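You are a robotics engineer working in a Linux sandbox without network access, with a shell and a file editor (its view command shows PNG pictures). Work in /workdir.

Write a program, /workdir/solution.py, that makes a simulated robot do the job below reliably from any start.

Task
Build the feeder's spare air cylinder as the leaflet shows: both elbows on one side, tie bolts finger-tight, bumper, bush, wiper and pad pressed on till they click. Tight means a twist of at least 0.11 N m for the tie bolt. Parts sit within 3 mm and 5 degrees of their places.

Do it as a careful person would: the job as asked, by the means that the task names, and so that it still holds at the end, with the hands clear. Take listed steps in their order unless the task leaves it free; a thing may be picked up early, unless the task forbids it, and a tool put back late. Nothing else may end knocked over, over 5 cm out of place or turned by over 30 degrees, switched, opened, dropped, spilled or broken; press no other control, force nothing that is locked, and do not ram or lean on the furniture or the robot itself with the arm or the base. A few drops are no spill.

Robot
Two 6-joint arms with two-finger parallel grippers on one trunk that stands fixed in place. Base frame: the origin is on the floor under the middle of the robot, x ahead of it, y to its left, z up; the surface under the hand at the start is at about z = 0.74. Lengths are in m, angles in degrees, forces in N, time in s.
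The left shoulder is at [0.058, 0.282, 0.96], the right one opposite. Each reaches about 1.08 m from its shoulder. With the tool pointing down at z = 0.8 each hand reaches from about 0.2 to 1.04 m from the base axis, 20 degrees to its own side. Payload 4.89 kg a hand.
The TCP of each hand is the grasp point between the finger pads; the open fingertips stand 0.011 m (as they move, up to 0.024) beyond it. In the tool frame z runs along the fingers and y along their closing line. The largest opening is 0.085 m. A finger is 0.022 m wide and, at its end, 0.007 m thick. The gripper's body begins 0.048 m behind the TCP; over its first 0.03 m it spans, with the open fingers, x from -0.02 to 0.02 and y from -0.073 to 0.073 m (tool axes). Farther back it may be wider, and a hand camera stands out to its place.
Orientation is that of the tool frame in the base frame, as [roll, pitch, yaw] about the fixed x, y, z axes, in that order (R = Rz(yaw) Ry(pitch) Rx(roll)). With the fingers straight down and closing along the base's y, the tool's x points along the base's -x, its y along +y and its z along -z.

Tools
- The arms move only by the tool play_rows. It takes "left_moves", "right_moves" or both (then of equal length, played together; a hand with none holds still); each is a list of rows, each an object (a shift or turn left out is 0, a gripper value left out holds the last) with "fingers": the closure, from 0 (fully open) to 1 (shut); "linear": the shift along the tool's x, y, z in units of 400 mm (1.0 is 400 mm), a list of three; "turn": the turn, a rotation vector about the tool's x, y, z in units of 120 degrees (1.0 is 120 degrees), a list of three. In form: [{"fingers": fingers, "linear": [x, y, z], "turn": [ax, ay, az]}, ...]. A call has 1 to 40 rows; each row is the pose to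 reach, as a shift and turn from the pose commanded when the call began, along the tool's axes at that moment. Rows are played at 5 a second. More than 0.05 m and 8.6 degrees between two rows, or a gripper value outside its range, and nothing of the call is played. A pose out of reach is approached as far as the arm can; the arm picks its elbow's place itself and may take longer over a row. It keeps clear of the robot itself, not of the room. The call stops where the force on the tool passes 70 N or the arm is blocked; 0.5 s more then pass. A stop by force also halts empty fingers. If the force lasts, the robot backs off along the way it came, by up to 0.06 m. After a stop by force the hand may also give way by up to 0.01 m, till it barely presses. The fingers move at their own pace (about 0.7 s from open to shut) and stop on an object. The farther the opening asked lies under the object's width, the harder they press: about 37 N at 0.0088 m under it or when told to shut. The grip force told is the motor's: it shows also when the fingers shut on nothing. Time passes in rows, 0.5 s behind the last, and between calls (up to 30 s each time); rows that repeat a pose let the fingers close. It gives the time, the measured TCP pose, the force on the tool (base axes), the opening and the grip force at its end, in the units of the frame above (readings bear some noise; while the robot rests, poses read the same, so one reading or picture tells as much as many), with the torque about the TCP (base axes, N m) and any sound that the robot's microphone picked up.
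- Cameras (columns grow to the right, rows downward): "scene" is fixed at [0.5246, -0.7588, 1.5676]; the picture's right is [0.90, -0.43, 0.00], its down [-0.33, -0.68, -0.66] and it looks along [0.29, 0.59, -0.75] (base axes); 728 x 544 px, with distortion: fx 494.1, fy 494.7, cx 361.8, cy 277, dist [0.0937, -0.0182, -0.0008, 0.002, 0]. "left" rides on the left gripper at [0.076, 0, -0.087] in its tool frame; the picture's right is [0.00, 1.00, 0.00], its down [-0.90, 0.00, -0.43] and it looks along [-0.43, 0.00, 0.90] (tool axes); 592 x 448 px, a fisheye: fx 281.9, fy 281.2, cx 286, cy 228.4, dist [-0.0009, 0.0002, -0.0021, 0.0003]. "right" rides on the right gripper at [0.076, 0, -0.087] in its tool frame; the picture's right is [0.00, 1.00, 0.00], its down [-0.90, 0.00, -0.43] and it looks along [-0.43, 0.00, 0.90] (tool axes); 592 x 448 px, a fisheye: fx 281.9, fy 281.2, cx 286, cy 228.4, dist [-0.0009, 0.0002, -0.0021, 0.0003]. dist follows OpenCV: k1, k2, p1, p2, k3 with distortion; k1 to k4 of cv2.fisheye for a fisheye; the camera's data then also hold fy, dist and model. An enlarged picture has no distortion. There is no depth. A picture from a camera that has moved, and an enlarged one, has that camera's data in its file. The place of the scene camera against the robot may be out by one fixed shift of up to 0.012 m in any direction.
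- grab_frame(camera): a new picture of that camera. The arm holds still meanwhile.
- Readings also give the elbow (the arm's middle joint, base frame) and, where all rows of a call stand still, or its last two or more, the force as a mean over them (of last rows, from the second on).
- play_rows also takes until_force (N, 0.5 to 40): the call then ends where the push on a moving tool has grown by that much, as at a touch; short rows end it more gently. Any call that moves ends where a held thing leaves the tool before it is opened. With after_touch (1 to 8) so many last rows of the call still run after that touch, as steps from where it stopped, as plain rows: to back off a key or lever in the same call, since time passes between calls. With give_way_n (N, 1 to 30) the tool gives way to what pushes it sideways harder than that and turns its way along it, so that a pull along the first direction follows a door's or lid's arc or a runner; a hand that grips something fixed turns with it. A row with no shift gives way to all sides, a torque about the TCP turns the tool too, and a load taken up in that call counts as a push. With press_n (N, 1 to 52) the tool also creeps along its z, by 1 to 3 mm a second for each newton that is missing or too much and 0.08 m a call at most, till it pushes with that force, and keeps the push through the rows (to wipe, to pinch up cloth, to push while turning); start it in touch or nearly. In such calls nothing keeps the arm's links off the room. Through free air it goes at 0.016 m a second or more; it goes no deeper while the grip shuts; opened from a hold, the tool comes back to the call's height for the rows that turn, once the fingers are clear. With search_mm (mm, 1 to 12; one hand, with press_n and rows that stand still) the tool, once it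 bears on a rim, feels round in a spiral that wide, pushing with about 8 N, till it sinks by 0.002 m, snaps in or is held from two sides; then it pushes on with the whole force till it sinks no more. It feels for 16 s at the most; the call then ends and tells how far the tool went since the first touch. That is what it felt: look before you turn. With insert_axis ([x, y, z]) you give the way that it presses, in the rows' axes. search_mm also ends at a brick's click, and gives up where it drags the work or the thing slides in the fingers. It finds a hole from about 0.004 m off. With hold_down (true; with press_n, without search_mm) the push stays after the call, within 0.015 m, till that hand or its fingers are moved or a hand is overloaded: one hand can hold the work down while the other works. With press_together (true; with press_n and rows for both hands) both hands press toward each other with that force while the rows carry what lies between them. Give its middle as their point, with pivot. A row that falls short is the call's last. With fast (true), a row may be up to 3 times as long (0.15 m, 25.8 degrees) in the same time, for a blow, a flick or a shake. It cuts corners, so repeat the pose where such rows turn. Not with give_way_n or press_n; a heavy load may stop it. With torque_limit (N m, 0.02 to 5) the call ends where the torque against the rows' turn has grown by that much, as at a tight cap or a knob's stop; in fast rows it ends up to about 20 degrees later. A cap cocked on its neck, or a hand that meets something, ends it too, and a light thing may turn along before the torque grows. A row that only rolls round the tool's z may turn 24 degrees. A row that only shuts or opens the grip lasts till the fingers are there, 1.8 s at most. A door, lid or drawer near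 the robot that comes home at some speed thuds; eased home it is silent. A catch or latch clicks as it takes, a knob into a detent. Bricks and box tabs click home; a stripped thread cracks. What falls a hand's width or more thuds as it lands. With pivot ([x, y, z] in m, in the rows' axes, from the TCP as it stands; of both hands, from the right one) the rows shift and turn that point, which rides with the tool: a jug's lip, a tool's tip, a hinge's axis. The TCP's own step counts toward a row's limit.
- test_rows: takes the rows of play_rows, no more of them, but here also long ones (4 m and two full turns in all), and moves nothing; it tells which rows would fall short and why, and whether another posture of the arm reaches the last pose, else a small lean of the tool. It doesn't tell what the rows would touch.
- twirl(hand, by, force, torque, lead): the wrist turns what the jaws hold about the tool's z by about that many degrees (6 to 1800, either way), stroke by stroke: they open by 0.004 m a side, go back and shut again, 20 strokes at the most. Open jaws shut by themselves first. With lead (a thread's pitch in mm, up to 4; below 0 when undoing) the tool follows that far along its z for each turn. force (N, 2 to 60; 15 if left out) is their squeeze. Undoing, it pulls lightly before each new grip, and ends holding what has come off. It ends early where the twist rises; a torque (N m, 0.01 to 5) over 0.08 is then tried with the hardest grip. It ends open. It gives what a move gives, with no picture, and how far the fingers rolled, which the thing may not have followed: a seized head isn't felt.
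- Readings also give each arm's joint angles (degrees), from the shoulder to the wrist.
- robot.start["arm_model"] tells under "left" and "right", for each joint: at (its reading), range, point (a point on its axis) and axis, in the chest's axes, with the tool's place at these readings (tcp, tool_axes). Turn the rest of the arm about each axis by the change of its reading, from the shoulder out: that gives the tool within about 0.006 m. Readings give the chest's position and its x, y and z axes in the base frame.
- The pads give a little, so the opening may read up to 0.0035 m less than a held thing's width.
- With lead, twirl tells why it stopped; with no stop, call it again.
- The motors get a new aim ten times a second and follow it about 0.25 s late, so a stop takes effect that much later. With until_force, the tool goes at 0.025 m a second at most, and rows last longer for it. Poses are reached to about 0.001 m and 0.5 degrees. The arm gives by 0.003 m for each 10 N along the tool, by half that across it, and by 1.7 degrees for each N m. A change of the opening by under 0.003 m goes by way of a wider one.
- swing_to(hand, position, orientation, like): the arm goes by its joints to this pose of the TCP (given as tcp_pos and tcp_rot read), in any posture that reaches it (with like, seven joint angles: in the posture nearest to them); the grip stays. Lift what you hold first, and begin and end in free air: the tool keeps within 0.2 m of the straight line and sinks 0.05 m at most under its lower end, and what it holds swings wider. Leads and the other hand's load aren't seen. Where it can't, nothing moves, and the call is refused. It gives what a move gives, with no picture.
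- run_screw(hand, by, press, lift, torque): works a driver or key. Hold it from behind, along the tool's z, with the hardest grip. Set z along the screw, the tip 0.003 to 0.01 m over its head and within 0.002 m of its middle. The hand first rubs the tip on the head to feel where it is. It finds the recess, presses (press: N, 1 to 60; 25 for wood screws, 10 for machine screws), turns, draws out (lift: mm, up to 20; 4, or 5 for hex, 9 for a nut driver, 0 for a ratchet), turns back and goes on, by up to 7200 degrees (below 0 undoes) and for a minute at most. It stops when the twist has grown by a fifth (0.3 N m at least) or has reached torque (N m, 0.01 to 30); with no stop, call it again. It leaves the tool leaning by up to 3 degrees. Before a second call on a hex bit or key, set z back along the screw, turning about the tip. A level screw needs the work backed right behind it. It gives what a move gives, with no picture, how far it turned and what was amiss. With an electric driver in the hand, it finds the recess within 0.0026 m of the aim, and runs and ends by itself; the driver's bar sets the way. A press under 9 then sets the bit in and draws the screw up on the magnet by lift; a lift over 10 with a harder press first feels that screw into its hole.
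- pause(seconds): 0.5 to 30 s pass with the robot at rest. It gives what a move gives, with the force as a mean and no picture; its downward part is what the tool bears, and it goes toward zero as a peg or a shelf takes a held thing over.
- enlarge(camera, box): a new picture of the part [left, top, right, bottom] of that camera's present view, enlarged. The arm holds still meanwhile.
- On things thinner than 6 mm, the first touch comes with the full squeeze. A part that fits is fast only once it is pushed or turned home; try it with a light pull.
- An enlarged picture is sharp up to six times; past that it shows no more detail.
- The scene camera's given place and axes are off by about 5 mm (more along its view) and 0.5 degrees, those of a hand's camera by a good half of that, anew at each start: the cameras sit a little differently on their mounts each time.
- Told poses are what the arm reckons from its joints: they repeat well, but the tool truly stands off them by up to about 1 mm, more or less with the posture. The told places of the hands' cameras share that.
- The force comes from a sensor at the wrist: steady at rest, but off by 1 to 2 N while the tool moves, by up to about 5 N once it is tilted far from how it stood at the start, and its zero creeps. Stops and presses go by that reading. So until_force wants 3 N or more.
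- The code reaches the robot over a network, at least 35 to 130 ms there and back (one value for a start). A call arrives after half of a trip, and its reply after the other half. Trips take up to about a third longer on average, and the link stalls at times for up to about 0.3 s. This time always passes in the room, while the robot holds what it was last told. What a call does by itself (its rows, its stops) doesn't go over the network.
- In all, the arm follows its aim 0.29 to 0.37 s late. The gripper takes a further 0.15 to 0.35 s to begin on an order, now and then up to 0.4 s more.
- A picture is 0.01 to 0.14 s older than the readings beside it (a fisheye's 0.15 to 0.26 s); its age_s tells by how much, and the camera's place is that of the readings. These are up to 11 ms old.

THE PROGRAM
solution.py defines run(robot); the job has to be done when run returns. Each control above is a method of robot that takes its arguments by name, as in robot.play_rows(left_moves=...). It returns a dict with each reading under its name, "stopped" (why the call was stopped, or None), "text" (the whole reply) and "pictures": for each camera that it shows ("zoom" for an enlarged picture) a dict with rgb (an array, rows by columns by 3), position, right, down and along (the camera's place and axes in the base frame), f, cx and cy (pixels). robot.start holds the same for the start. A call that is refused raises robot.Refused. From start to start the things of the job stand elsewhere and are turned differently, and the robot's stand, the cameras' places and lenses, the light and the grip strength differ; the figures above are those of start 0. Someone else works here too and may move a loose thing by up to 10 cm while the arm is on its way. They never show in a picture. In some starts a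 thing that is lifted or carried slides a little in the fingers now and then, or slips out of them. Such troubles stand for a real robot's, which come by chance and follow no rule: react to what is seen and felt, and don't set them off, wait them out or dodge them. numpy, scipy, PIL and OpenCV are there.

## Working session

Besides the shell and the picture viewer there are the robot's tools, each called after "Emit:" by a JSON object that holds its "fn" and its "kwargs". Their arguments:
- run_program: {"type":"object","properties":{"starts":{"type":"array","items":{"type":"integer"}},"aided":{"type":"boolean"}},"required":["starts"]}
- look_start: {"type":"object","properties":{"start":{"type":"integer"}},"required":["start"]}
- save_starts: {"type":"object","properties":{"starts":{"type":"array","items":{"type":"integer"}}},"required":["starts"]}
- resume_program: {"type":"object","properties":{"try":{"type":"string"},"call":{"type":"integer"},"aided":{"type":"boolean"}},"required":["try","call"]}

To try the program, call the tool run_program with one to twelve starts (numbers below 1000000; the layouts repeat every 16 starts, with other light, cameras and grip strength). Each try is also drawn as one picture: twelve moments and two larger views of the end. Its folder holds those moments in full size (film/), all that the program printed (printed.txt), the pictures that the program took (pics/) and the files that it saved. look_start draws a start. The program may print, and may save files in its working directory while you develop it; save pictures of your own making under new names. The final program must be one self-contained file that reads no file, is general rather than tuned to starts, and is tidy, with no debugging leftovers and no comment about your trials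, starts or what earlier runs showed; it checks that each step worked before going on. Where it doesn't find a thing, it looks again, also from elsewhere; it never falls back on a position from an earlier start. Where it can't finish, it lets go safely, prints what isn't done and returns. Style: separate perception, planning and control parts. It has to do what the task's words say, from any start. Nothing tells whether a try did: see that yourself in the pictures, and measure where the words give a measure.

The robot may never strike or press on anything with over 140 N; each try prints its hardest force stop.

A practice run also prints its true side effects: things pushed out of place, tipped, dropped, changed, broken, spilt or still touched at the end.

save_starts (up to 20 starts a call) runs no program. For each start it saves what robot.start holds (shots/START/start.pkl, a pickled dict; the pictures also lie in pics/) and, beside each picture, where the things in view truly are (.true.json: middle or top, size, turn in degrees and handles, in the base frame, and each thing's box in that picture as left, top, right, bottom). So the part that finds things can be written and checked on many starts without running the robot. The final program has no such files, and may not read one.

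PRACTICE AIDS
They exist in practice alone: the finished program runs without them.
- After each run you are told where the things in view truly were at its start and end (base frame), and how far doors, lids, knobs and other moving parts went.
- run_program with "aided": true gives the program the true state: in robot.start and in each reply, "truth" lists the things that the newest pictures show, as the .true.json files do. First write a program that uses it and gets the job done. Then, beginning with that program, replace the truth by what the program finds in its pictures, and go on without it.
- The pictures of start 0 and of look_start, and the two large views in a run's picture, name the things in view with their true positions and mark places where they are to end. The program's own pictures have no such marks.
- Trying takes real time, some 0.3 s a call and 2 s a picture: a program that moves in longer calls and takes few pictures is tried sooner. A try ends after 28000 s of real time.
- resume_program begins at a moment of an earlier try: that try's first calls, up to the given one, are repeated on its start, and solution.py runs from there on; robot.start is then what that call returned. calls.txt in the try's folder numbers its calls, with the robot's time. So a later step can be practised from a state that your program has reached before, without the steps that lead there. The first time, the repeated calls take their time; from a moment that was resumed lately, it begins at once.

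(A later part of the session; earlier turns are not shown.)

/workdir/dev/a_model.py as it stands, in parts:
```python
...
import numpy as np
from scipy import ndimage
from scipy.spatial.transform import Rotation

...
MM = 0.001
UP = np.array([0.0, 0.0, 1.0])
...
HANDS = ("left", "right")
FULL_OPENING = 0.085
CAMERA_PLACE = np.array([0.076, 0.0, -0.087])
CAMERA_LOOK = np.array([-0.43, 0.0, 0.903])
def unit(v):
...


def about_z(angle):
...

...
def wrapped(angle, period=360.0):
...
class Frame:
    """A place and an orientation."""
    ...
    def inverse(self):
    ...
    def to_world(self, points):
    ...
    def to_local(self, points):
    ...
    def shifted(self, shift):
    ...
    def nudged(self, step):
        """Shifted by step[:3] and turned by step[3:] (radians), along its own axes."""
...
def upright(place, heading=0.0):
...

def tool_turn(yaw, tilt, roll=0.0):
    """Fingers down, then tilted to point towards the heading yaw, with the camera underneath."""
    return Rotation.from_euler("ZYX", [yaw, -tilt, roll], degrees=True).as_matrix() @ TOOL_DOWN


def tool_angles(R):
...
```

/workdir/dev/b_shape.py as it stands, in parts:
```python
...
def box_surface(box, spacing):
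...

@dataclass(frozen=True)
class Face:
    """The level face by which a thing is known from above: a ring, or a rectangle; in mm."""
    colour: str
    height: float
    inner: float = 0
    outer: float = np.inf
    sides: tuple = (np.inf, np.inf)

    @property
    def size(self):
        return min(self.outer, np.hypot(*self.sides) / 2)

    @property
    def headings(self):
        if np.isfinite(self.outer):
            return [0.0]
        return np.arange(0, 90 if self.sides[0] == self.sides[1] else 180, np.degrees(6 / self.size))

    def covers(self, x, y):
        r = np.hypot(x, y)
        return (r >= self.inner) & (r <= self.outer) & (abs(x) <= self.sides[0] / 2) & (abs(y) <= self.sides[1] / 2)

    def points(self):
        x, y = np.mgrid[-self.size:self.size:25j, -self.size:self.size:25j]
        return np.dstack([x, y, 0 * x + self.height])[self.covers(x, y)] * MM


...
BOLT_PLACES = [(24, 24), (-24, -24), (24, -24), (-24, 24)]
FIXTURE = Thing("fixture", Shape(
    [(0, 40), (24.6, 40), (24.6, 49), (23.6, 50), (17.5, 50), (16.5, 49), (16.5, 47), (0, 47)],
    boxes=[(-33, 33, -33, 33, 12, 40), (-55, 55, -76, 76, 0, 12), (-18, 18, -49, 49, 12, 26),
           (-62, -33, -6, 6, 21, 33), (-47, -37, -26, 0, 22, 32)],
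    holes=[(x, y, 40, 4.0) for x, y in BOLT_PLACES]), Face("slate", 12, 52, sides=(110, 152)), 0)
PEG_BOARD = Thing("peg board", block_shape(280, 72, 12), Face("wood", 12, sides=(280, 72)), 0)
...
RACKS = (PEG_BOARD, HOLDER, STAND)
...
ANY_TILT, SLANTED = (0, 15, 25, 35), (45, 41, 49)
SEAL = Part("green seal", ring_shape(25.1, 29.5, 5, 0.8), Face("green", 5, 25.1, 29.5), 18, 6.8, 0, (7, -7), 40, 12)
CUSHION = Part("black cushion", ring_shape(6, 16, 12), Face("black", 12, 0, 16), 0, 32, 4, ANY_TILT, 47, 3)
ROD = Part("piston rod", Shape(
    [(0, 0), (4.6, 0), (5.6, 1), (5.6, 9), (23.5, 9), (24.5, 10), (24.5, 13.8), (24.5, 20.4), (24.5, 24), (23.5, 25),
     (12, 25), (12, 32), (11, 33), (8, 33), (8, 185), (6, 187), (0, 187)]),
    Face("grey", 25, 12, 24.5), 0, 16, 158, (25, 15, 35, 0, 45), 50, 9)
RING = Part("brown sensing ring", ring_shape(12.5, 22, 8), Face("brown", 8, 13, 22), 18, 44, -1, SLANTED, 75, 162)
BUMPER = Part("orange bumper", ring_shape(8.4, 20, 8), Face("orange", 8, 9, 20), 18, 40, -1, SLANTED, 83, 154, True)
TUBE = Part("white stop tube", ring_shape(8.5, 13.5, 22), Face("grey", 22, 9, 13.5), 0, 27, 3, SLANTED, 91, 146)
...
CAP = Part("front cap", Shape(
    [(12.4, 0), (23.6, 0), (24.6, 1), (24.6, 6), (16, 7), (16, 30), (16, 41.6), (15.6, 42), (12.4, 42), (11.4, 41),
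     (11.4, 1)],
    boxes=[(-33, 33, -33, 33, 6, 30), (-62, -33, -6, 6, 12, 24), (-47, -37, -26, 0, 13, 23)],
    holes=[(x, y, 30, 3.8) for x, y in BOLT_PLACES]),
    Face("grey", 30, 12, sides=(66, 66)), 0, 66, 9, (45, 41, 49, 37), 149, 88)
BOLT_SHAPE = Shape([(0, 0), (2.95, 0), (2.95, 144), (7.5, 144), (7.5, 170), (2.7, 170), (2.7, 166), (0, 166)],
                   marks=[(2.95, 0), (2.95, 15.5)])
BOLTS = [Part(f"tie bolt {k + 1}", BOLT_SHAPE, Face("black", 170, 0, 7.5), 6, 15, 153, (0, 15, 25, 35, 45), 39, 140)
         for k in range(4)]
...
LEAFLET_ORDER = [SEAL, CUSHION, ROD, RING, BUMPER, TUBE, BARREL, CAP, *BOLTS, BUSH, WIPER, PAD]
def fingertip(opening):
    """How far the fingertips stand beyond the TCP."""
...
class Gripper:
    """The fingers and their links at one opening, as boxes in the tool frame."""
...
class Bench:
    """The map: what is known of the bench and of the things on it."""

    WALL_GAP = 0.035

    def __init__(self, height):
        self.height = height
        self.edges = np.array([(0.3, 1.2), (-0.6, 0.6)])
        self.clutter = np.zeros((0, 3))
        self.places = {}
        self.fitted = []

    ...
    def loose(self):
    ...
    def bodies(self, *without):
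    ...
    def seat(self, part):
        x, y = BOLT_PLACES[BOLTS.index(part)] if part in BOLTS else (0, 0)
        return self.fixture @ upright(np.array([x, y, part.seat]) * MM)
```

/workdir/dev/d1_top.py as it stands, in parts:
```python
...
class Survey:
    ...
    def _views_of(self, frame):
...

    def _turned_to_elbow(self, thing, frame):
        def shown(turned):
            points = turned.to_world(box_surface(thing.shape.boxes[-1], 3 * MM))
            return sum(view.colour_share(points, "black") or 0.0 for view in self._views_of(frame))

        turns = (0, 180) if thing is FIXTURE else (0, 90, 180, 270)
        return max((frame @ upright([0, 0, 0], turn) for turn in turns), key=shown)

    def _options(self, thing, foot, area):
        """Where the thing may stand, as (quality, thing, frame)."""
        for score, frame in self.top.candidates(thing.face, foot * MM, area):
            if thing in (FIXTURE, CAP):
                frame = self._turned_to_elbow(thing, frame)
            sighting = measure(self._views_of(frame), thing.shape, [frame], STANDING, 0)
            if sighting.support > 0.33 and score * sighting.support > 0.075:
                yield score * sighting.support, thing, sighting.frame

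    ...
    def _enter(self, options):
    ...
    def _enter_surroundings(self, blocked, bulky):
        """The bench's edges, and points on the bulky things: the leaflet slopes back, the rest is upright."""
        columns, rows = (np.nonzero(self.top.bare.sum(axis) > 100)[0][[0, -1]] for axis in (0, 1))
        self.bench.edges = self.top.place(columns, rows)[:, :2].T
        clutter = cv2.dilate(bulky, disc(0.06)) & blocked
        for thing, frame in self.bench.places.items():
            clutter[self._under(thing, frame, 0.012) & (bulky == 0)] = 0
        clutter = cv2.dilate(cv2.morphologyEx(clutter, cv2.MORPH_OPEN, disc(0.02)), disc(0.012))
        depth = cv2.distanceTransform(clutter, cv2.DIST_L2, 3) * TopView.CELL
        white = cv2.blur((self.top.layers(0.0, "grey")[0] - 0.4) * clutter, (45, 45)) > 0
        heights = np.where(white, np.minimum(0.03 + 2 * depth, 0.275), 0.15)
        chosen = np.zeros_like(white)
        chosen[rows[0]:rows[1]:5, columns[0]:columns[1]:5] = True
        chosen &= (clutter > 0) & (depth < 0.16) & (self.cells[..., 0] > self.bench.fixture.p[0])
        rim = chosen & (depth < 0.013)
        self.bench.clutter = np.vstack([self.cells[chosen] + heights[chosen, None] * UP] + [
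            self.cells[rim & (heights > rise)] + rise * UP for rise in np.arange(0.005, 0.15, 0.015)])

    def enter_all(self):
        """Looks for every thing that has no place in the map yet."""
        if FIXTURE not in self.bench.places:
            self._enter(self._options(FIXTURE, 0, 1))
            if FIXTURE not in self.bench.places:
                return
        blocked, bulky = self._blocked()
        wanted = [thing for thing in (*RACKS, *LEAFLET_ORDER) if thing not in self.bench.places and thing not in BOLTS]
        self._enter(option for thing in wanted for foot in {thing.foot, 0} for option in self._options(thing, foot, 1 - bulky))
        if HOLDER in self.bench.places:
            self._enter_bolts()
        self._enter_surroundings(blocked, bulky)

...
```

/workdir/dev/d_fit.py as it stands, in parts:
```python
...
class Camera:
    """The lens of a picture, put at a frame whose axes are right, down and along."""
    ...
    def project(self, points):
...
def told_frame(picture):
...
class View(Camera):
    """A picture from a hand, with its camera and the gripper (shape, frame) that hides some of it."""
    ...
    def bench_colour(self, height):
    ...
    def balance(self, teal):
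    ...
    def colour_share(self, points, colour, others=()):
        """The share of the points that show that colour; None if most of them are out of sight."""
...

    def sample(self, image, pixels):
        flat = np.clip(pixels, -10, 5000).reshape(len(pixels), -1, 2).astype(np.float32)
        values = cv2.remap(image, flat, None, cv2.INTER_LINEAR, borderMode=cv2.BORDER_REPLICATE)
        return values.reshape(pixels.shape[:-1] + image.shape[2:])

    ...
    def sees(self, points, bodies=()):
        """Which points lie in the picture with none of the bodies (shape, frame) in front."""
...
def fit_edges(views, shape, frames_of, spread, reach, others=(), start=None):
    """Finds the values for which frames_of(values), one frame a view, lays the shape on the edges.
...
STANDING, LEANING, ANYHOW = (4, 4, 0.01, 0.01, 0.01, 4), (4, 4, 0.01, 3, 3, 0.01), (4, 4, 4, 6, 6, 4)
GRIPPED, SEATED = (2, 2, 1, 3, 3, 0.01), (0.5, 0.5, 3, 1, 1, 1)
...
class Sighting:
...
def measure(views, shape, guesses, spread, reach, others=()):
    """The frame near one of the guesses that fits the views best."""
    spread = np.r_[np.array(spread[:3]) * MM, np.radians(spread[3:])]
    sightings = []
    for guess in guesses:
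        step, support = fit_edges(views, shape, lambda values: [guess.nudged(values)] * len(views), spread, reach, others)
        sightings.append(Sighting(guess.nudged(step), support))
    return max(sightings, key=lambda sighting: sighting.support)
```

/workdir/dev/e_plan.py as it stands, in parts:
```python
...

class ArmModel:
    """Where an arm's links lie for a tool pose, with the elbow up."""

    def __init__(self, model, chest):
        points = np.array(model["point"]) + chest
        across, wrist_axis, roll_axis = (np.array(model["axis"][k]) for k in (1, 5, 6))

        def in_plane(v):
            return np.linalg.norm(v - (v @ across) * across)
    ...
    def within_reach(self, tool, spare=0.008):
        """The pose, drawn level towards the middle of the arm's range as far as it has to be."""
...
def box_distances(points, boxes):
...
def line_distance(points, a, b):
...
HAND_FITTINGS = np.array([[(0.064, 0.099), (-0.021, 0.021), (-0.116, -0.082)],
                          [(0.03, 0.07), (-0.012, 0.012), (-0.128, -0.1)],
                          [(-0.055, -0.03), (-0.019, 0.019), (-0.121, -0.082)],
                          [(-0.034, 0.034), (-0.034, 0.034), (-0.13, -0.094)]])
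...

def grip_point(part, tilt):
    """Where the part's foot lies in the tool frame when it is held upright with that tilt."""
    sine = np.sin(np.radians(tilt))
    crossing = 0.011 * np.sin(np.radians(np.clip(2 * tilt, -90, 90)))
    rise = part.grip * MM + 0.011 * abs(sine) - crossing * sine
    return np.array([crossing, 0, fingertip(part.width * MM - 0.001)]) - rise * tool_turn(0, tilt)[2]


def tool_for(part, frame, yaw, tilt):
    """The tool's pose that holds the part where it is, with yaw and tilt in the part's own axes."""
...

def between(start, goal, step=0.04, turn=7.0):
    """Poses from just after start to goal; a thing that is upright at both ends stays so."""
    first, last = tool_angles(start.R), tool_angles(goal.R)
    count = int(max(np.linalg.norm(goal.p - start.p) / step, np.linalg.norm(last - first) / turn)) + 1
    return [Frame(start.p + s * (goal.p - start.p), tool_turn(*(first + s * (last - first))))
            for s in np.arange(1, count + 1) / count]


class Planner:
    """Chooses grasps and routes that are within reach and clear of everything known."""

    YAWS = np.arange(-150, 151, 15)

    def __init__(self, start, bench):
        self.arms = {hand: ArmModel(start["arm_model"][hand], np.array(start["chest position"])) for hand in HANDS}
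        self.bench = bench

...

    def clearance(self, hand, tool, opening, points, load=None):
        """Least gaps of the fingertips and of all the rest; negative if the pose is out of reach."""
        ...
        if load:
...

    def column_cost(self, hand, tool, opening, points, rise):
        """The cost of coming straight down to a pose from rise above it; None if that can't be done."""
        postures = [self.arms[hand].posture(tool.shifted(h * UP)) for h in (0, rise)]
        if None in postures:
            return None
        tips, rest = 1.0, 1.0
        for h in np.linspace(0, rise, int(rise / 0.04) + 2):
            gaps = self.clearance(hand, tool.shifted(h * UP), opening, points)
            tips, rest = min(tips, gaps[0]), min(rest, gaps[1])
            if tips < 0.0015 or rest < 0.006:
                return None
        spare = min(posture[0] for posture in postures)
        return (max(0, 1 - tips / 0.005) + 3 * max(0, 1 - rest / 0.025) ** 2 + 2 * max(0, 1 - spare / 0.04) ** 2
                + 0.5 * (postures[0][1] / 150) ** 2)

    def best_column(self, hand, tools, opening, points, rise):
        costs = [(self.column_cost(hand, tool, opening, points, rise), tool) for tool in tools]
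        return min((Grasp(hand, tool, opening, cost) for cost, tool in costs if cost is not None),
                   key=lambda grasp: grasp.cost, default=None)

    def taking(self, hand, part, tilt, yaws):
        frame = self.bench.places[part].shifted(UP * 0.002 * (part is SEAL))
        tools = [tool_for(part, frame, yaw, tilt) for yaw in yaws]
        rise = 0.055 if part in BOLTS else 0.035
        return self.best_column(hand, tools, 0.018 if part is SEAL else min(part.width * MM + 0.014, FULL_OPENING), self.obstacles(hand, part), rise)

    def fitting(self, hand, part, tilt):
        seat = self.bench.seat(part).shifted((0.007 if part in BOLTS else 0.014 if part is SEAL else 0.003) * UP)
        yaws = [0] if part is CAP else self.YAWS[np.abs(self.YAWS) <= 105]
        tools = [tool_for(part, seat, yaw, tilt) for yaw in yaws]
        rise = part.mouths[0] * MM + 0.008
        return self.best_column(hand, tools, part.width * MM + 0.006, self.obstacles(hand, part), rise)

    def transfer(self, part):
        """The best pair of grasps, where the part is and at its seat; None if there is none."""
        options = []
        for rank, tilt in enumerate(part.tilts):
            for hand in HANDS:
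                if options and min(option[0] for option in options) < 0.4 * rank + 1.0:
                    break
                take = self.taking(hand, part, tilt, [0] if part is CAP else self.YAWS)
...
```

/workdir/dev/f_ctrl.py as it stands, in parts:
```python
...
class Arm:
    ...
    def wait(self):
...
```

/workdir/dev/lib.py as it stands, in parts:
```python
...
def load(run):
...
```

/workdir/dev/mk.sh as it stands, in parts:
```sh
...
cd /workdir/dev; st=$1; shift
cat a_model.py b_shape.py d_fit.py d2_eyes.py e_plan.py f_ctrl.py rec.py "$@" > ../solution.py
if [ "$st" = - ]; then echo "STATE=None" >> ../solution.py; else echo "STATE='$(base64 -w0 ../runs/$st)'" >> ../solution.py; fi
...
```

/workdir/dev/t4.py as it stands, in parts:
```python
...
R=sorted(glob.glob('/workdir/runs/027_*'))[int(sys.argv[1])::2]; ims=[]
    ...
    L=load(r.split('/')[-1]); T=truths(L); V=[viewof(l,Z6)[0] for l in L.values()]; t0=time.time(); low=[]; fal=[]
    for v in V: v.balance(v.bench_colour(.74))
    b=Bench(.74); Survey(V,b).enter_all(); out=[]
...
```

```bash
cd /workdir/dev && python3 - <<'E'
import re
s=open('d1_top.py').read()
old=s[s.index("    def _turned_to_elbow"):s.index("    def _options")]
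new='''    def _turned_to_elbow(self, thing, frame):
        views, turns = self._views_of(frame), (0, 180) if thing is FIXTURE else (0, 90, 180, 270)
        return max((frame @ upright([0, 0, 0], turn) for turn in turns),
                   key=lambda turned: sum(view.elbow_contrast(thing, turned) for view in views))

'''
s=s.replace(old,new)
s=s.replace('''        wanted = [thing for thing in (*RACKS, *LEAFLET_ORDER) if thing not in self.bench.places and thing not in BOLTS]
        self._enter(option for thing in wanted for foot in {thing.foot, 0} for option in self._options(thing, foot, 1 - bulky))
''','''        for things in (RACKS, LEAFLET_ORDER):
            wanted = [thing for thing in things if thing not in self.bench.places and thing not in BOLTS]
            self._enter(option for thing in wanted for foot in {thing.foot, 0}
                        for option in self._options(thing, foot, 1 - bulky))
''')
s=s.replace("chosen[rows[0]:rows[1]:5, columns[0]:columns[1]:5] = True","chosen[rows[0] + 12:rows[1] - 12:5, columns[0]:columns[1] - 12:5] = True")
open('d1_top.py','w').write(s)
s=open('d_fit.py').read()
s=s.replace('''    def sample(self, image, pixels):
''','''    def elbow_contrast(self, thing, frame):
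        """How much the bright stem of the thing's elbow stands out where that frame puts it."""
        (tip, _), _, heights = thing.shape.boxes[-2]
        y, x = np.mgrid[-0.01:0.01:21j, tip:tip + 0.011:6j]
        points = frame.to_world(np.dstack([x, y, 0 * x + heights.mean()]))
        if not self.sees(points[10]).all():
            return 0.0
        paleness = self.sample(self.hues, self.project(points)).mean(1) @ [2, 0, 1]
        return float((paleness[6:15] - np.maximum(paleness[:9], paleness[12:])).max())

    def sample(self, image, pixels):
''')
s=s.replace('''    """The frame near one of the guesses that fits the views best."""''','''    """The frame near one of the guesses, likeliest first, that fits the views best."""''')
s=s.replace('''        sightings.append(Sighting(guess.nudged(step), support))
''','''        sightings.append(Sighting(guess.nudged(step), support))
        if support > 0.93:
            break
''')
open('d_fit.py','w').write(s)
s=open('b_shape.py').read()
s=s.replace("WALL_GAP = 0.035","WALL_GAP = 0.018").replace("18, 44, -1, SLANTED","18, 44, 1, SLANTED").replace("18, 40, -1, SLANTED","18, 40, 1, SLANTED")
s=s.replace('''        return self.fixture @ upright(np.array([x, y, part.seat]) * MM)
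''','''        return self.fixture @ upright(np.array([x, y, part.seat]) * MM)

    def threaded(self, part, frame):
        """Whether the part, at that frame, is on the assembly."""
        x, y, z = self.seat(part).to_local(frame.p) / MM
        return np.hypot(x, y) < 8 and -5 < z < part.entry + 2 and frame.lean < 20

    def seated(self, part, frame):
        return np.linalg.norm(self.seat(part).p - frame.p) < 3 * MM and frame.lean < 4.5

    def on_peg(self, frame):
        return frame.lean < 4 and abs(frame.p[2] - self.height - SEAL.foot * MM) < 3 * MM
''')
open('b_shape.py','w').write(s)
s=open('a_model.py').read()
s=s.replace('''    @property
    def axis(self):''','''    def swung(self, pivot, axis, angle):
        turn = Rotation.from_rotvec(np.radians(angle) * axis).as_matrix()
        return Frame(pivot + turn @ (self.p - pivot), turn @ self.R)

    @property
    def axis(self):''')
s=s.replace('''FULL_OPENING = 0.085
''','''BENCH_HEIGHT = 0.74
FULL_OPENING = 0.085
''')
s=s.replace('''def tool_turn(yaw''','''def downhill(frame):
    """A leaning frame, turned about its own axis so that its x points down the slope."""
    return frame @ upright([0, 0, 0], np.degrees(np.arctan2(-frame.R[2, 1], -frame.R[2, 0])))


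def tool_turn(yaw''')
open('a_model.py','w').write(s)
E
cat > d2_eyes.py <<'E'


def leanings(frame, angle):
    """The frame, then the same tipped four ways."""
    return [frame] + [frame.swung(frame.p, about_z(heading)[:, 0], angle) for heading in (0, 90, 180, 270)]


class Eyes:
    """Takes pictures with the hand cameras and measures things in them."""

    def __init__(self, robot, bench):
        self.robot, self.bench = robot, bench
        self.mounts = {hand: np.zeros(6) for hand in HANDS}
        self.teals = {hand: [] for hand in HANDS}

    def _view(self, arm, picture):
        frame = Frame(arm.tool.to_world(CAMERA_PLACE), told_frame(picture).R).nudged(self.mounts[arm.hand])
        view = View(picture, arm.hand, frame, (Gripper(arm.opening, 0.7 * MM), arm.tool))
        if view.model == "fisheye":
            self.teals[arm.hand].append(view.bench_colour(self.bench.height))
        view.balance(np.median(self.teals[arm.hand], axis=0))
        return view

    def wide(self, arm):
        arm.wait()
        return self._view(arm, self.robot.grab_frame(camera=arm.hand)["pictures"][arm.hand])

    def close_up(self, arm, shape, frame, margin, heights=(-1, 1)):
        """An enlarged picture of the shape between two heights, with a margin round it."""
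        arm.wait()
        look = unit(CAMERA_LOOK)
        mount = Frame(CAMERA_PLACE, np.array([[0, 1, 0], np.cross(look, [0, 1, 0]), look]).T)
        camera = Camera(self.robot.start["pictures"][arm.hand], arm.tool @ mount.nudged(self.mounts[arm.hand]))
        skin = shape.skin[(shape.skin[:, 2] >= heights[0]) & (shape.skin[:, 2] <= heights[1])]
        points = frame.to_world(skin[::3])[:, None] + margin * np.vstack([np.eye(3), -np.eye(3)])
        pixels = np.clip(camera.project(points.reshape(-1, 3)), 0, camera.size)
        half = np.clip(np.ptp(pixels, axis=0).max() / 2, camera.size[0] / 12, camera.size[1] / 2)
        middle = np.clip((pixels.min(0) + pixels.max(0)) / 2, half, camera.size - half)
        box = [int(round(edge)) for edge in np.r_[middle - half, middle + half]]
        return self._view(arm, self.robot.enlarge(camera=arm.hand, box=box)["pictures"]["zoom"])

    def calibrate(self, hand, views):
        """Finds how the camera sits on its mount, and the fixture, from views all round the fixture."""
        def fixture(values):
            return self.bench.fixture.nudged(np.r_[values[:3], 0, 0, values[3]])

        def frames_of(values):
            return [view.frame @ view.frame.nudged(values[4:]).inverse() @ fixture(values) for view in views]

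        spread = [0.01, 0.01, 0.0002, 0.03] + [0.003] * 3 + [0.003] * 3
        values, support = None, 0.0
        for reach in (0.016, 0.004, 0.001):
            values, support = fit_edges(views, FIXTURE.shape, frames_of, spread, reach, self.bench.bodies(FIXTURE), values)
        self.mounts[hand] = self.mounts[hand] + values[4:]
        return Sighting(fixture(values), support)

    def missing(self, view):
        """The loose things that the view shows not to be where the map has them."""
        gone = []
        for thing in self.bench.loose():
            frame, others = self.bench.places[thing], self.bench.bodies(thing)
            if unit(view.frame.p - frame.p)[2] > 0.7 and frame.lean < 4:
                own, bare = (view.colour_share(frame.to_world(thing.face.points()), colour, others)
                             for colour in (thing.face.colour, "teal"))
                if own is not None and (own < 0.15 or bare > (0.2 if thing in RACKS else 0.6)):
                    gone.append(thing)
        return gone

    def _doubted(self, view, part, sighting):
        """The sighting, with no support left if the part's colour is not there."""
        points = sighting.frame.to_world(part.face.points())
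        share = view.colour_share(points, part.face.colour, self.bench.bodies(part))
        return sighting if share is None or share > 0.1 else Sighting(sighting.frame, 0.0)

    def standing(self, arm, part):
        """Measures a part near where the map has it."""
        frame, others = self.bench.places[part], self.bench.bodies(part)
        view = self.close_up(arm, part.shape, frame, 0.012)
        foot = min(self.bench.height + np.array([0, part.foot]) * MM, key=lambda z: abs(z - frame.p[2]))
        level = upright(np.r_[frame.to_world(part.face.height * MM * UP)[:2], foot], frame.heading)
        if part in BOLTS:
            best = measure([view], part.shape, [frame, level], LEANING, 0.008, others)
        else:
            best = measure([view], part.shape, [level], STANDING, 0.01, others)
        if best.support < 0.7 or frame.lean > 4:
            free = measure([view], part.shape, leanings(frame, 8), ANYHOW, 0.008, others)
            best = free if free.support > best.support + 0.1 else best
        return self._doubted(view, part, best)

    def in_hand(self, arm):
        """Measures the held part; gives the view of its foot too."""
        part, held, tool = arm.part, arm.held, arm.tool
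        views = [self.close_up(arm, part.shape, held, 0.01)]
        if part.grip > 100:
            views.append(self.close_up(arm, part.shape, held, 0.012, (0, 0.026)))
        pivot, step = held.to_world(part.grip * MM * UP), min(5.0, np.degrees(4 / max(part.grip, 1)))
        guesses = [held.swung(pivot, tool.R[:, 1], k * step).shifted(-slide * UP)
                   for slide in (0, 0.006) for k in (0, 1, -1, 2, -2, 3, -3)]
        best = measure(views, part.shape, guesses, GRIPPED, 0.004, self.bench.bodies())
        sight, rise = best.frame.p - views[0].frame.p, best.frame.p[2] - held.p[2]
        if abs(rise / unit(sight)[2]) < 1.5 * MM:
            best.frame = best.frame.shifted(-sight * rise / sight[2])
        return best, views[-1]

    def bolt_hole(self, arm, view):
        """How far the cap's hole for the held bolt lies beside the bolt's seat."""
        cap, seat = self.bench.seat(CAP), self.bench.seat(arm.part)
        others = self.bench.bodies(CAP) + [(BOLT_SHAPE, arm.held)]
        sighting = measure([view], CAP.shape, [cap], STANDING, 0.003, others)
        return (sighting.frame.to_world(cap.to_local(seat.p)) - seat.p) * [1, 1, 0] * (sighting.support > 0.6)

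    def at_seat(self, arm, part):
        """Measures a part that has been let go on the assembly."""
        seat, others = self.bench.seat(part), self.bench.bodies(part)
        view = self.close_up(arm, part.shape, seat, 0.015)
        best = measure([view], part.shape, [seat], SEATED, 0.002, others)
        if best.support < 0.75 or not self.bench.seated(part, best.frame):
            angle = min(10.0, np.degrees(0.005 / part.shape.height))
            free = measure([view], part.shape, leanings(seat.shifted(0.005 * UP), angle), ANYHOW, 0.008, others)
            best = free if free.support > best.support + 0.1 else best
        return self._doubted(view, part, best)
E
python3 - <<'E'
s=open('/workdir/dev/e_plan.py').read()
old=s[s.index("@dataclass\nclass Grasp"):s.index("def grip_point")]
s=s.replace(old,'')
s=s[:s.index("class Planner")]
s+='''def prising_pose(frame, yaw, side, away, rise):
    """The pose that puts one slanting fingertip away and rise (mm) from the middle of the seal's foot."""
    turn = tool_turn(0, 0, 40 * side)
    finger = np.array([0, -side * PRISING_OPENING / 2, fingertip(PRISING_OPENING)])
    return frame @ upright([0, 0, 0], yaw) @ Frame(np.array([0, -side * away, rise]) * MM - turn @ finger, turn)


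def prised(frame, yaw, side):
    """Where the seal lies once that finger has lifted one side of it onto the peg."""
    return downhill((frame @ upright([0, 0, 0], yaw)).nudged([0, 0.006 * side, 0.001, -np.radians(10) * side, 0, 0]))


@dataclass(frozen=True)
class Grasp:
    """A way to come at a part, with yaw and tilt in the part's own axes."""
    hand: str
    yaw: float
    tilt: float
    opening: float
    cost: float = 0.0

    def tool(self, part, frame):
        return tool_for(part, frame, self.yaw, self.tilt)


def cheapest(grasps):
    return min((grasp for grasp in grasps if grasp and np.isfinite(grasp.cost)), key=lambda grasp: grasp.cost, default=None)


class Planner:
    """Chooses grasps, viewpoints and routes that are within reach and clear of everything known."""

    YAWS = np.arange(-180, 180, 15)

    def __init__(self, start, bench):
        self.arms = {hand: ArmModel(start["arm_model"][hand], np.array(start["chest position"])) for hand in HANDS}
        self.bench = bench

    def rest(self, hand):
        base = self.arms[hand].base
        return Frame(np.array([base[0] + 0.3, 0.3 if hand == "left" else -0.48, self.bench.height + 0.36]), tool_turn(0, 0))

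    def lookout(self, hand, x, y):
        """A pose high over the bench from where the camera sees all round (x, y)."""
        place = np.array([np.clip(x, 0.45, 0.88), np.clip(y, -0.45, 0.38), self.bench.height + 0.35])
        return self.arms[hand].within_reach(Frame(place, tool_turn(0, 5 if x > 0.8 else 0)))

    def viewpoints(self, hand, point):
        """Poses from which the camera looks at the point from different sides and distances."""
        points, side = self.obstacles(hand), 1 if hand == "right" else -1
        for yaw, tilt, nearest in ((0, 35, 0.17), (-70, 0, 0.17), (-70, -10, 0.3), (0, -15, 0.32), (110, -10, 0.3), (100, 0, 0.17)):
            turn = tool_turn(yaw * side, tilt)
            for far in np.arange(nearest, 0.45, 0.03):
                pose = self.arms[hand].within_reach(Frame(point - turn @ (CAMERA_PLACE + far * CAMERA_LOOK), turn))
                if pose and min(self.clearance(hand, pose, FULL_OPENING, points)) > 0.04:
                    yield pose
                    break

    def obstacles(self, hand, *without):
        """Points on all that this hand has to keep clear of, the other arm at rest included."""
        other = HANDS[1 - HANDS.index(hand)]
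        rest = self.rest(other)
        ball = unit(box_surface(np.array([(-1.0, 1.0)] * 3), 0.8))
        links = self.arms[other].posture(rest)[2] + [(rest.p + 0.05 * UP, rest.p + 0.1 * UP, 0.09)]
        skin = [centre + radius * ball for a, b, radius in links for centre in np.linspace(a, b, 6)]
        return np.vstack([self.bench.points(*without)] + skin)

'''
o=open('/workdir/dev/old/e_plan.py').read()
s+=o[o.index("    def clearance"):o.index("    def column_cost")]
s+='''    def column_cost(self, hand, tool, opening, points, rise):
        """The cost of coming straight down to a pose from rise above it; infinite if that can't be done."""
        postures = [self.arms[hand].posture(tool.shifted(h * UP)) for h in (0, rise)]
        if None in postures or abs(tool_angles(tool.R)[0]) > 160:
            return np.inf
        tips, rest = 1.0, 1.0
        for h in np.linspace(0, rise, int(rise / 0.04) + 2):
            gaps = self.clearance(hand, tool.shifted(h * UP), opening, points)
            tips, rest = min(tips, gaps[0]), min(rest, gaps[1])
            if tips < 0.0015 or rest < 0.006:
                return np.inf
        spare = min(posture[0] for posture in postures)
        return (max(0, 1 - tips / 0.005) + 3 * max(0, 1 - rest / 0.025) ** 2 + 2 * max(0, 1 - spare / 0.04) ** 2
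                + 0.5 * (postures[0][1] / 150) ** 2 + self._rod_cost(hand, tool, opening, points))

    def _rod_cost(self, hand, tool, opening, points):
        """The loose rod falls at a touch, so it is given more room than other things."""
        if ROD not in self.bench.loose():
            return 0.0
        near = points[np.linalg.norm((points - self.bench.places[ROD].p)[:, :2], axis=1) < 0.026]
        gap = min(min(self.gaps(hand, tool.shifted(h * UP), opening, near)) for h in (0.0, 0.02))
        return 5 * max(0, 1 - gap / 0.03) ** 2

    def best_grasp(self, hand, part, frame, tilt, yaws, opening, rise):
        points = self.obstacles(hand, part)
        grasps = [Grasp(hand, yaw, tilt, opening) for yaw in yaws]
        return cheapest(replace(grasp, cost=self.column_cost(hand, grasp.tool(part, frame), opening, points, rise))
                        for grasp in grasps)

    def taking(self, hand, part, frame, tilt, yaws=None):
        """The best way to take the part from that frame, or to put it there."""
        if yaws is None:
            yaws = [0, 180] if part is CAP else [-90 * np.sign(tilt)] if part is SEAL and frame.lean > 4 else self.YAWS
        if part is SEAL:
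            return self.best_grasp(hand, part, frame.shifted(0.004 * UP), tilt, yaws, 0.018, 0.035)
        opening = min(part.width * MM + 0.014, FULL_OPENING)
        return self.best_grasp(hand, part, frame, tilt, yaws, opening, lift_for(part))

    def fitting(self, hand, part, tilt):
        """The best way to hold the part at its seat."""
        seat = self.bench.seat(part).shifted((0.014 if part is SEAL else 0.003) * UP)
        yaws = [yaw for yaw in ([0, 180] if part is CAP else self.YAWS) if abs(wrapped(yaw + seat.heading)) < 110]
        return self.best_grasp(hand, part, seat, tilt, yaws, part.width * MM + 0.007, part.entry * MM + HOVER)

    def _across(self, hand, frame):
        return 5 * max(0.0, -frame.p[1] * np.sign(self.arms[hand].base[1]))

    def transfer(self, part, frame):
        """The best pair of grasps, at the frame and at the part's seat, as (cost, take, fit)."""
        best = (np.inf, None, None)
        for rank, tilt in enumerate(part.tilts):
            for hand in sorted(HANDS, key=lambda hand: self._across(hand, frame)):
                handicap = 0.4 * rank + self._across(hand, frame)
                fit = handicap + 1.0 < best[0] and self.fitting(hand, part, tilt)
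                take = fit and self.taking(hand, part, frame, tilt, [fit.yaw] if part is CAP else None)
                if take and take.cost + fit.cost + handicap < best[0]:
                    best = (take.cost + fit.cost + handicap, take, fit)
        return best

    def free_spots(self, hand, part):
        """Frames on the bare bench where the part may be put down, handiest first."""
        (near, far), (right, left) = self.bench.edges
        x, y = np.mgrid[near + 0.08:far - 0.2:0.03, right + 0.1:left - 0.15:0.03]
        spots = np.c_[x.ravel(), y.ravel()]
        room = cKDTree(self.bench.points(part)[:, :2]).query(spots)[0]
        handy = np.array([0.62, 0.6 * self.arms[hand].base[1]])
        order = np.argsort(np.linalg.norm(spots - handy, axis=1) - 2 * np.minimum(room, 0.13))
        return [upright(np.r_[spots[k], self.bench.height]) for k in order if room[k] > part.shape.span + 0.03]

    def detour(self, part, frame):
        """A way to move the part to a spot from where it can be fitted, as (take, put, spot)."""
        takes = [self.taking(hand, part, frame, tilt) for hand in HANDS
                 for tilt in (part.tilts if part is SEAL else (0, 15, 30, 45))]
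        take = cheapest(take and replace(take, cost=take.cost + abs(take.tilt) / 40 + self._across(take.hand, frame))
                        for take in takes)
        for spot in self.free_spots(take.hand, part)[:60] if take else ():
            if part is CAP:
                turned = [spot @ upright([0, 0, 0], self.bench.fixture.heading + turn) for turn in (0, 45, -45)]
            else:
                turned = [spot]
            for place in turned:
                put = self.taking(take.hand, part, place, take.tilt, [take.yaw] if part is CAP else None)
                onward = put and self.transfer(part, place)[1]
                if onward and onward.cost < 1.5:
                    return take, put, place
        return None

    def prising(self, frame):
        """The best side from which to lift the seal's edge onto its peg; the tilt's sign tells the finger."""
        hand = min(HANDS, key=lambda hand: self._across(hand, frame))
        points, grasps = self.obstacles(hand, SEAL, PEG_BOARD), []
        for yaw in self.YAWS:
            for tilt in SEAL.tilts:
                side = np.sign(tilt)
                cost = self.column_cost(hand, prising_pose(frame, yaw, side, 38, 0), PRISING_OPENING, points, 0.03)
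                take = np.isfinite(cost) and self.taking(hand, SEAL, prised(frame, yaw, side), tilt)
                grasps.append(take and Grasp(hand, yaw, tilt, PRISING_OPENING, cost + take.cost))
        return cheapest(grasps)

    def turning(self, bolt):
        """The grasp, in the middle of a stroke, whose fingers close across the way to the rod."""
        seat = self.bench.seat(bolt)
        x, y = BOLT_PLACES[BOLTS.index(bolt)]
        yaw = wrapped(np.degrees(np.arctan2(y, x)) + seat.heading, 180) - seat.heading
        grasps = []
        for hand in HANDS:
            points = self.obstacles(hand, bolt, ROD)
            cost = sum(self.column_cost(hand, tool_for(bolt, seat, yaw + swing, 0), 0.021, points, 0.025)
                       for swing in (-STROKE, STROKE))
            grasps.append(Grasp(hand, yaw, 0, 0.021, cost))
        return cheapest(grasps)

    def route(self, hand, start, goal, opening, load=None):
        """Poses from start to goal: up, across and down, as low as is clear of things."""
        points, arm, wanted = self.obstacles(hand), self.arms[hand], 0.035
        lowest = max(start.p[2], goal.p[2])
        best = (0.004, None)
        for level in np.arange(lowest, max(lowest, self.bench.height + 0.46) + 0.01, 0.03):
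            over = [pose.shifted((level - pose.p[2]) * UP) for pose in (start, goal)]
            legs = [between(start, over[0]), between(*over), between(over[1], goal)]
            path = [arm.within_reach(pose, 0.004) for leg in legs for pose in leg]
            if any(pose is None for pose in path):
                continue
            gap = wanted
            for k, pose in enumerate(path):
                plumb = any(np.linalg.norm((pose.p - end.p)[:2]) < 1e-4 for end in (start, goal))
                if not plumb or len(legs[0]) - 1 <= k < len(legs[0]) + len(legs[1]):
                    gap = min(gap, *self.clearance(hand, pose, opening, points, load))
                if gap <= best[0]:
                    break
            if gap >= wanted:
                return path
            if gap > best[0] + 0.001:
                best = (gap, path)
        return best[1]
'''
s=s.replace('''class ArmModel:''','''HOVER = 0.018            # gap under a carried part while it is measured over the assembly
PRISING_OPENING = 0.03
STROKE = 32              # the hand turns a bolt from this angle to its negative


class ArmModel:''',1)
s=s.replace('''def between(''','''def lift_for(part):
    """How far a part is lifted straight up before it is carried off."""
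    return 0.06 if part in BOLTS else 0.035


def between(''',1)
old=s[s.index("    def clearance"):s.index("    def column_cost")]
new='''    def clearance(self, hand, tool, opening, points, load=None, room=True):
        """Least gaps of the fingertips and of all the rest to the points and, with room, to bench and wall."""
        posture = self.arms[hand].posture(tool)
        if posture is None:
            return -1.0, -1.0
        floor, wall = (self.bench.height, self.bench.wall) if room else (-np.inf, np.inf)
        boxes = np.vstack([Gripper(opening).boxes, HAND_FITTINGS])
        near = tool.to_local(points[((points - (tool.p - 0.05 * tool.axis)) ** 2).sum(1) < 0.17 ** 2])
        over_floor = tool.p[2] + (boxes * tool.R[2][:, None]).min(2).sum(1) - floor
        off_wall = wall - tool.p[1] - (boxes * tool.R[1][:, None]).max(2).sum(1)
        gaps = np.min([box_distances(near, boxes), over_floor, off_wall], axis=0)
        tips = np.isin(np.arange(len(boxes)), (0, 1, 5, 6))
        rest = [gaps[~tips].min()]
        for a, b, radius in posture[2]:
            near = points[((points > np.minimum(a, b) - 0.11) & (points < np.maximum(a, b) + 0.11)).all(1)]
            rest.append(min(line_distance(near, a, b), min(a[2], b[2]) - floor, wall - max(a[1], b[1])) - radius - 0.008)
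        if load:
            shape, frame = load[0], tool @ load[1]
            local = frame.to_local(points)
            beside = np.maximum(np.hypot(local[:, 0], local[:, 1]) - shape.span, 0)
            rest.append(np.hypot(beside, np.maximum(np.abs(local[:, 2] - shape.height / 2) - shape.height / 2, 0)).min())
        return gaps[tips].min(), min(rest)

'''
s=s.replace(old,new)
s=s.replace("gap = min(min(self.gaps(hand, tool.shifted(h * UP), opening, near)) for h in (0.0, 0.02))","gap = min(self.clearance(hand, tool, opening, near, room=False))")
open('/workdir/dev/e_plan.py','w').write(s)
s=open('/workdir/dev/a_model.py').read()
s=s.replace("from scipy import ndimage\n","from scipy.spatial import cKDTree\n")
open('/workdir/dev/a_model.py','w').write(s)
E
sed -i 's/^    for v in V: v.balance(v.bench_colour(.74))/    for k,v in enumerate(V): v.balance(np.median([w.bench_colour(.74) for w in V[k\/\/3*3:k+1]],0))/' t4.py
(python3 t4.py 0 > /tmp/o0 2>&1 & python3 t4.py 1 > /tmp/o1 2>&1; wait); cat /tmp/o0 /tmp/o1
```

```text
16 18 [ 0.779 -0.042] 0 cap 0 [-0.399  0.451 -0.616  0.618] 3278 [] low ['fixture 0.14', 'rod 0.17'] false []
18 18 [0.676 0.057] 1 cap -1 [-0.362  0.456 -0.621  0.611] 2992 ['tie bolt 3 9', 'tie bolt 4 11'] low ['fixture 0.14'] false []
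20 18 [ 0.774 -0.039] 0 cap -1 [-0.4    0.458 -0.621  0.623] 3318 [] low [] false []
22 18 [ 0.674 -0.041] 0 cap 0 [-0.36   0.456 -0.619  0.619] 3161 [] low [] false []
24 17 [0.674 0.006] 0 cap 0 [-0.36   0.456 -0.62   0.626] 3038 [] low ['fixture 0.14'] false []
26 17 [ 0.724 -0.044] -1 cap 0 [-0.4    0.454 -0.62   0.622] 3190 [] low ['fixture 0.14'] false []
17 18 [0.776 0.061] -1 cap 0 [-0.404  0.446 -0.625  0.615] 3163 [] low ['fixture 0.15', 'bush 0.12'] false []
19 19 [ 0.727 -0.038] 0 cap 0 [-0.399  0.455 -0.622  0.614] 3098 [] low ['fixture 0.14'] false []
21 19 [0.678 0.058] 0 cap 0 [-0.362  0.456 -0.616  0.616] 3168 [] low [] false []
23 19 [ 0.823 -0.04 ] 0 cap 1 [-0.403  0.437 -0.622  0.616] 2973 [] low ['bush 0.14'] false []
25 18 [0.774 0.011] 0 cap -1 [-0.404  0.454 -0.621  0.617] 3294 [] low [] false []
30 17 [0.767 0.061] 0 cap 0 [-0.403  0.457 -0.619  0.623] 3606 ['tie bolt 1 13', 'tie bolt 4 8'] low ['fixture 0.13'] false []
```

```bash
cd /workdir/dev && cat > t6.py <<'E'
exec(open('/workdir/dev/lib.py').read())
TH={t.name:t for t in (FIXTURE,*RACKS,*LEAFLET_ORDER)}
pat=sys.argv[2] if len(sys.argv)>2 else '027_*'
for r in sorted(glob.glob('/workdir/runs/'+pat))[int(sys.argv[1])::2]:
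    n=int(r.split('start')[-1]); st=pickle.load(open(f'/workdir/shots/{n%16}/start.pkl','rb'))
    M=pickle.load(open(r+'/map.pkl','rb')); b=Bench(.74); b.edges=M['edges']; b.clutter=M['clutter']; b.places={TH[k]:Frame(*f) for k,f in M['places'].items()}
    P=Planner(st,b); out=[]; t0=time.time()
    out.append('views '+str([len(list(P.viewpoints(h,b.fixture.p+.04*UP))) for h in HANDS]))
    for part in LEAFLET_ORDER:
        nm=part.name.split()[-1]
        if part is SEAL:
            g=P.prising(b.places[SEAL]); out.append(f'prise {g.yaw} {g.tilt} {g.cost:.1f}'); b.places[SEAL]=prised(b.places[SEAL],g.yaw,np.sign(g.tilt))
        f=b.places[part]; c,t,q=P.transfer(part,f)
        if not t or c>6:
            d=P.detour(part,f); out.append(f'{nm.upper()} {c:.1f} DETOUR '+(f'{d[0].hand[0]} t{d[0].tilt} c{d[0].cost:.1f} {d[2].p[:2].round(2)}' if d else 'NONE'))
            if d: f=b.places[part]=d[2]; c,t,q=P.transfer(part,f)
        if t:
            tool=t.tool(part,f); hold=tool.inverse()@f
            r1=P.route(t.hand,P.lookout(t.hand,*f.p[:2]),P.arms[t.hand].within_reach(tool.shifted((part.shape.height-part.grip*MM+.03)*UP)),t.opening)
            del b.places[part]
            r2=P.route(t.hand,tool.shifted(lift_for(part)*UP),q.tool(part,b.seat(part).shifted((part.entry*MM+HOVER)*UP)),part.width*MM,(part.shape,hold))
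            out.append(f'{nm} {t.hand[0]}{t.tilt} {t.cost:.1f}/{q.cost:.1f}'+('' if r1 else ' NOROUTE1')+('' if r2 else ' NOROUTE2'))
        b.places[part]=b.seat(part); b.fitted.append(part)
        if part is BOLTS[3]: out.append('turn '+' '.join(f'{g.hand[0]}{g.cost:.1f}' if g else 'NONE' for g in [P.turning(x) for x in BOLTS]))
    print(n,round(time.time()-t0),'; '.join(out))
E
(python3 t6.py 0 > /tmp/o0 2>&1 & python3 t6.py 1 > /tmp/o1 2>&1; wait); cat /tmp/o0 /tmp/o1
```

```text
16 9 views [6, 6]; prise -45 7 0.1; seal l7 0.1/0.0; cushion r0 0.0/0.0; rod l25 0.0/0.0; ring l45 0.0/0.2; bumper l45 0.0/0.3; tube l45 0.6/1.0; barrel r45 0.0/0.2; cap r45 0.7/0.3; 1 r15 0.0/1.7; 2 r0 0.0/1.1; 3 r35 0.0/0.6; 4 r15 0.0/0.5; turn r1.2 r1.1 r1.3 l1.1; bush r0 0.4/1.1; wiper l15 0.0/0.9; pad r0 0.0/0.0
18 8 views [6, 6]; prise 60 -7 0.1; seal l7 0.4/0.0; cushion l0 0.9/0.0; rod l25 0.0/0.0; ring l45 0.0/0.2; bumper l45 0.0/0.3; tube l45 0.6/1.0; barrel l45 0.0/0.2; cap r45 0.3/0.3; 1 r15 0.0/1.7; 2 r0 0.0/1.1; 3 r0 0.0/1.2; 4 r0 0.0/1.2; turn r1.1 r1.1 l1.1 l1.1; bush r0 0.0/1.1; wiper l0 0.0/0.6; pad r0 0.0/0.0
20 8 views [6, 6]; prise 45 7 0.1; seal l7 0.0/0.0; cushion r0 0.1/0.0; rod l25 0.0/0.0; ring l45 0.0/0.2; bumper l45 0.0/0.3; tube l45 0.9/1.0; barrel l45 0.0/0.2; cap r45 0.3/0.3; 1 r15 0.0/1.7; 2 r15 0.0/0.4; 3 r25 0.0/1.2; 4 r15 0.1/0.5; turn r1.1 r1.1 r1.3 l1.1; bush r0 0.0/1.1; wiper l0 0.0/1.2; pad r0 0.0/0.0
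22 7 views [6, 6]; prise 15 -7 0.0; seal l-7 0.0/0.0; cushion r0 0.1/0.0; rod l25 0.0/0.0; ring l45 0.0/0.2; bumper l45 0.0/0.3; tube l45 0.6/1.0; barrel l45 0.0/0.2; cap r45 0.3/0.3; 1 r0 0.5/1.1; 2 r0 0.1/1.1; 3 r0 0.0/1.1; 4 r0 0.0/1.2; turn r1.1 r1.1 l1.1 l1.1; bush r0 0.0/1.1; wiper l0 0.0/0.6; pad r0 0.0/0.0
24 7 views [6, 6]; prise 60 -7 0.1; seal l7 0.4/0.0; cushion r0 0.0/0.0; rod l25 0.0/0.0; ring l45 0.0/0.2; bumper l45 0.0/0.3; tube l45 0.6/1.0; barrel r45 0.0/0.2; cap r45 0.7/0.3; 1 r0 0.0/1.1; 2 r0 0.1/1.1; 3 r0 0.0/1.1; 4 r0 0.0/1.2; turn r1.1 r1.1 l1.1 l1.1; bush r0 0.0/1.1; wiper l0 0.0/0.6; pad r0 0.0/0.0
26 8 views [6, 6]; prise -45 7 0.1; seal l7 0.0/0.0; cushion r0 0.0/0.0; rod l25 0.0/0.0; ring l45 0.0/0.2; bumper l45 0.0/0.3; tube l45 0.6/1.0; barrel r45 0.0/0.2; cap r45 0.6/0.3; 1 r0 0.2/1.4; 2 r0 0.0/1.1; 3 r0 0.0/1.1; 4 r0 0.0/1.2; turn r1.1 r1.1 l1.1 l1.1; bush r15 0.1/1.7; wiper l0 0.0/0.6; pad r0 0.0/0.0
17 9 views [6, 6]; prise 60 7 0.1; seal l7 0.0/0.0; cushion l0 0.0/0.0; rod l25 0.0/0.0; ring l45 0.0/0.2; bumper l45 0.0/0.3; tube l45 0.6/1.0; barrel r45 0.0/0.2; cap r45 0.8/0.3; 1 l25 0.0/1.2; 2 r15 0.0/0.4; 3 r35 0.0/1.0; 4 r25 0.0/0.7; turn l1.3 r1.1 l1.1 l1.1; bush r15 0.0/1.7; wiper l0 0.0/0.6; pad r15 0.0/0.0
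19 8 views [6, 6]; prise -45 7 0.1; seal l7 0.1/0.0; cushion l0 0.0/0.0; rod r25 0.0/0.0; ring l45 0.0/0.2; bumper l45 0.0/0.4; tube l45 0.6/1.1; barrel r45 0.0/0.2; cap r37 2.1/1.5; 1 r0 0.2/1.6; 2 r0 0.2/1.1; 3 r0 0.2/1.1; 4 r15 0.0/0.5; turn r1.1 r1.1 l1.1 l1.1; bush r0 0.0/1.1; wiper l0 0.0/0.6; pad r0 0.0/0.0
21 10 views [6, 6]; prise 45 -7 0.1; seal l7 0.5/0.0; CUSHION inf DETOUR NONE; rod l25 0.0/0.0; ring l45 0.0/0.2; bumper l45 0.0/0.3; tube l45 0.7/1.0; barrel r45 0.0/0.2; cap r45 0.3/0.3; 1 l0 0.1/1.1; 2 r0 0.0/1.1; 3 r0 0.0/1.2; 4 r0 0.0/1.2; turn r1.1 r1.1 l1.1 l1.1; bush r0 0.0/1.1; wiper l0 0.0/0.6; pad r0 0.0/0.0
23 7 views [6, 6]; prise 45 7 0.1; seal l7 0.0/0.0; cushion r0 0.0/0.0; rod r25 1.3/0.0; ring l45 0.0/0.2; bumper l45 0.0/0.3; tube l45 0.6/1.0; barrel r45 0.0/0.2; cap r45 0.3/0.3; 1 r15 0.1/2.7; 2 r15 0.0/0.4; 3 r35 0.0/1.2; 4 r15 0.0/1.2; turn NONE r1.1 r2.3 r1.3; bush r15 1.3/1.7; wiper l15 0.0/0.9; pad r0 0.0/0.9
25 9 views [6, 6]; prise 60 -7 0.1; seal l7 0.3/0.0; cushion l0 0.0/0.0; rod l25 0.0/0.0; ring l45 0.0/0.2; bumper l45 0.0/0.3; tube l45 0.6/1.0; barrel r45 0.1/0.2; cap r45 0.4/0.3; 1 r15 0.0/1.8; 2 r15 0.0/0.4; 3 r35 0.0/0.8; 4 r15 0.0/1.0; turn l1.3 r1.1 r1.3 l1.1; bush r15 0.0/1.7; wiper l0 0.0/0.6; pad r15 0.0/0.0
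30 9 views [6, 6]; prise 15 -7 0.0; seal l-7 0.0/0.0; cushion l0 0.1/0.0; rod l25 0.0/0.0; ring l45 0.0/0.2; bumper l45 0.0/0.3; tube l45 0.6/1.0; barrel l45 0.1/0.2; cap r45 0.6/0.3; 1 l25 0.0/0.9; 2 r15 0.0/0.4; 3 r35 0.0/1.0; 4 r25 0.0/0.5; turn l1.3 r1.1 l1.1 l1.1; bush l0 0.0/1.1; wiper l0 0.0/0.6; pad r15 0.0/0.0
```

```bash
cd /workdir/dev && cat > t7.py <<'E'
exec(open('/workdir/dev/lib.py').read())
TH={t.name:t for t in (FIXTURE,*RACKS,*LEAFLET_ORDER)}
def ld(r):
    n=int(r.split('start')[-1]); st=pickle.load(open(f'/workdir/shots/{n%16}/start.pkl','rb'))
    M=pickle.load(open('/workdir/runs/'+r+'/map.pkl','rb')); b=Bench(.74); b.edges=M['edges']; b.clutter=M['clutter']; b.places={TH[k]:Frame(*f) for k,f in M['places'].items()}
    return b,Planner(st,b)
b,P=ld('027_start21')
c=b.places[CUSHION].p; print(c)
im=np.zeros((600,600,3),np.uint8); Q=b.points(); Q=Q[np.argsort(Q[:,2])]
for p in Q: cv2.circle(im,(int(300+(p[1]-c[1])*1200),int(300+(p[0]-c[0])*1200)),2,[int(c) for c in cv2.applyColorMap(np.uint8([[min(255,(p[2]-.73)*900)]]),cv2.COLORMAP_JET)[0,0]],-1)
L=load('027_start21'); l=list(L.values())[2]
cv2.imwrite('/workdir/pics/m.png',np.hstack([im,cv2.resize(cv2.imdecode(l['jpg'],1)[...,::-1],(793,600))]))
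b,P=ld('027_start23')
for h in HANDS:
    for r in (0,.01,.02,.03): print(h,r,(P.arms[h].posture(tool_for(BOLTS[0],b.seat(BOLTS[0]),45,0).shifted(r*UP)) or [None])[0])
E
python3 t7.py
```

```text
[ 0.843 -0.038  0.74 ]
left 0 None
left 0.01 None
left 0.02 None
left 0.03 None
right 0 0.007040355075281002
right 0.01 0.004042858030474328
right 0.02 None
right 0.03 None
```

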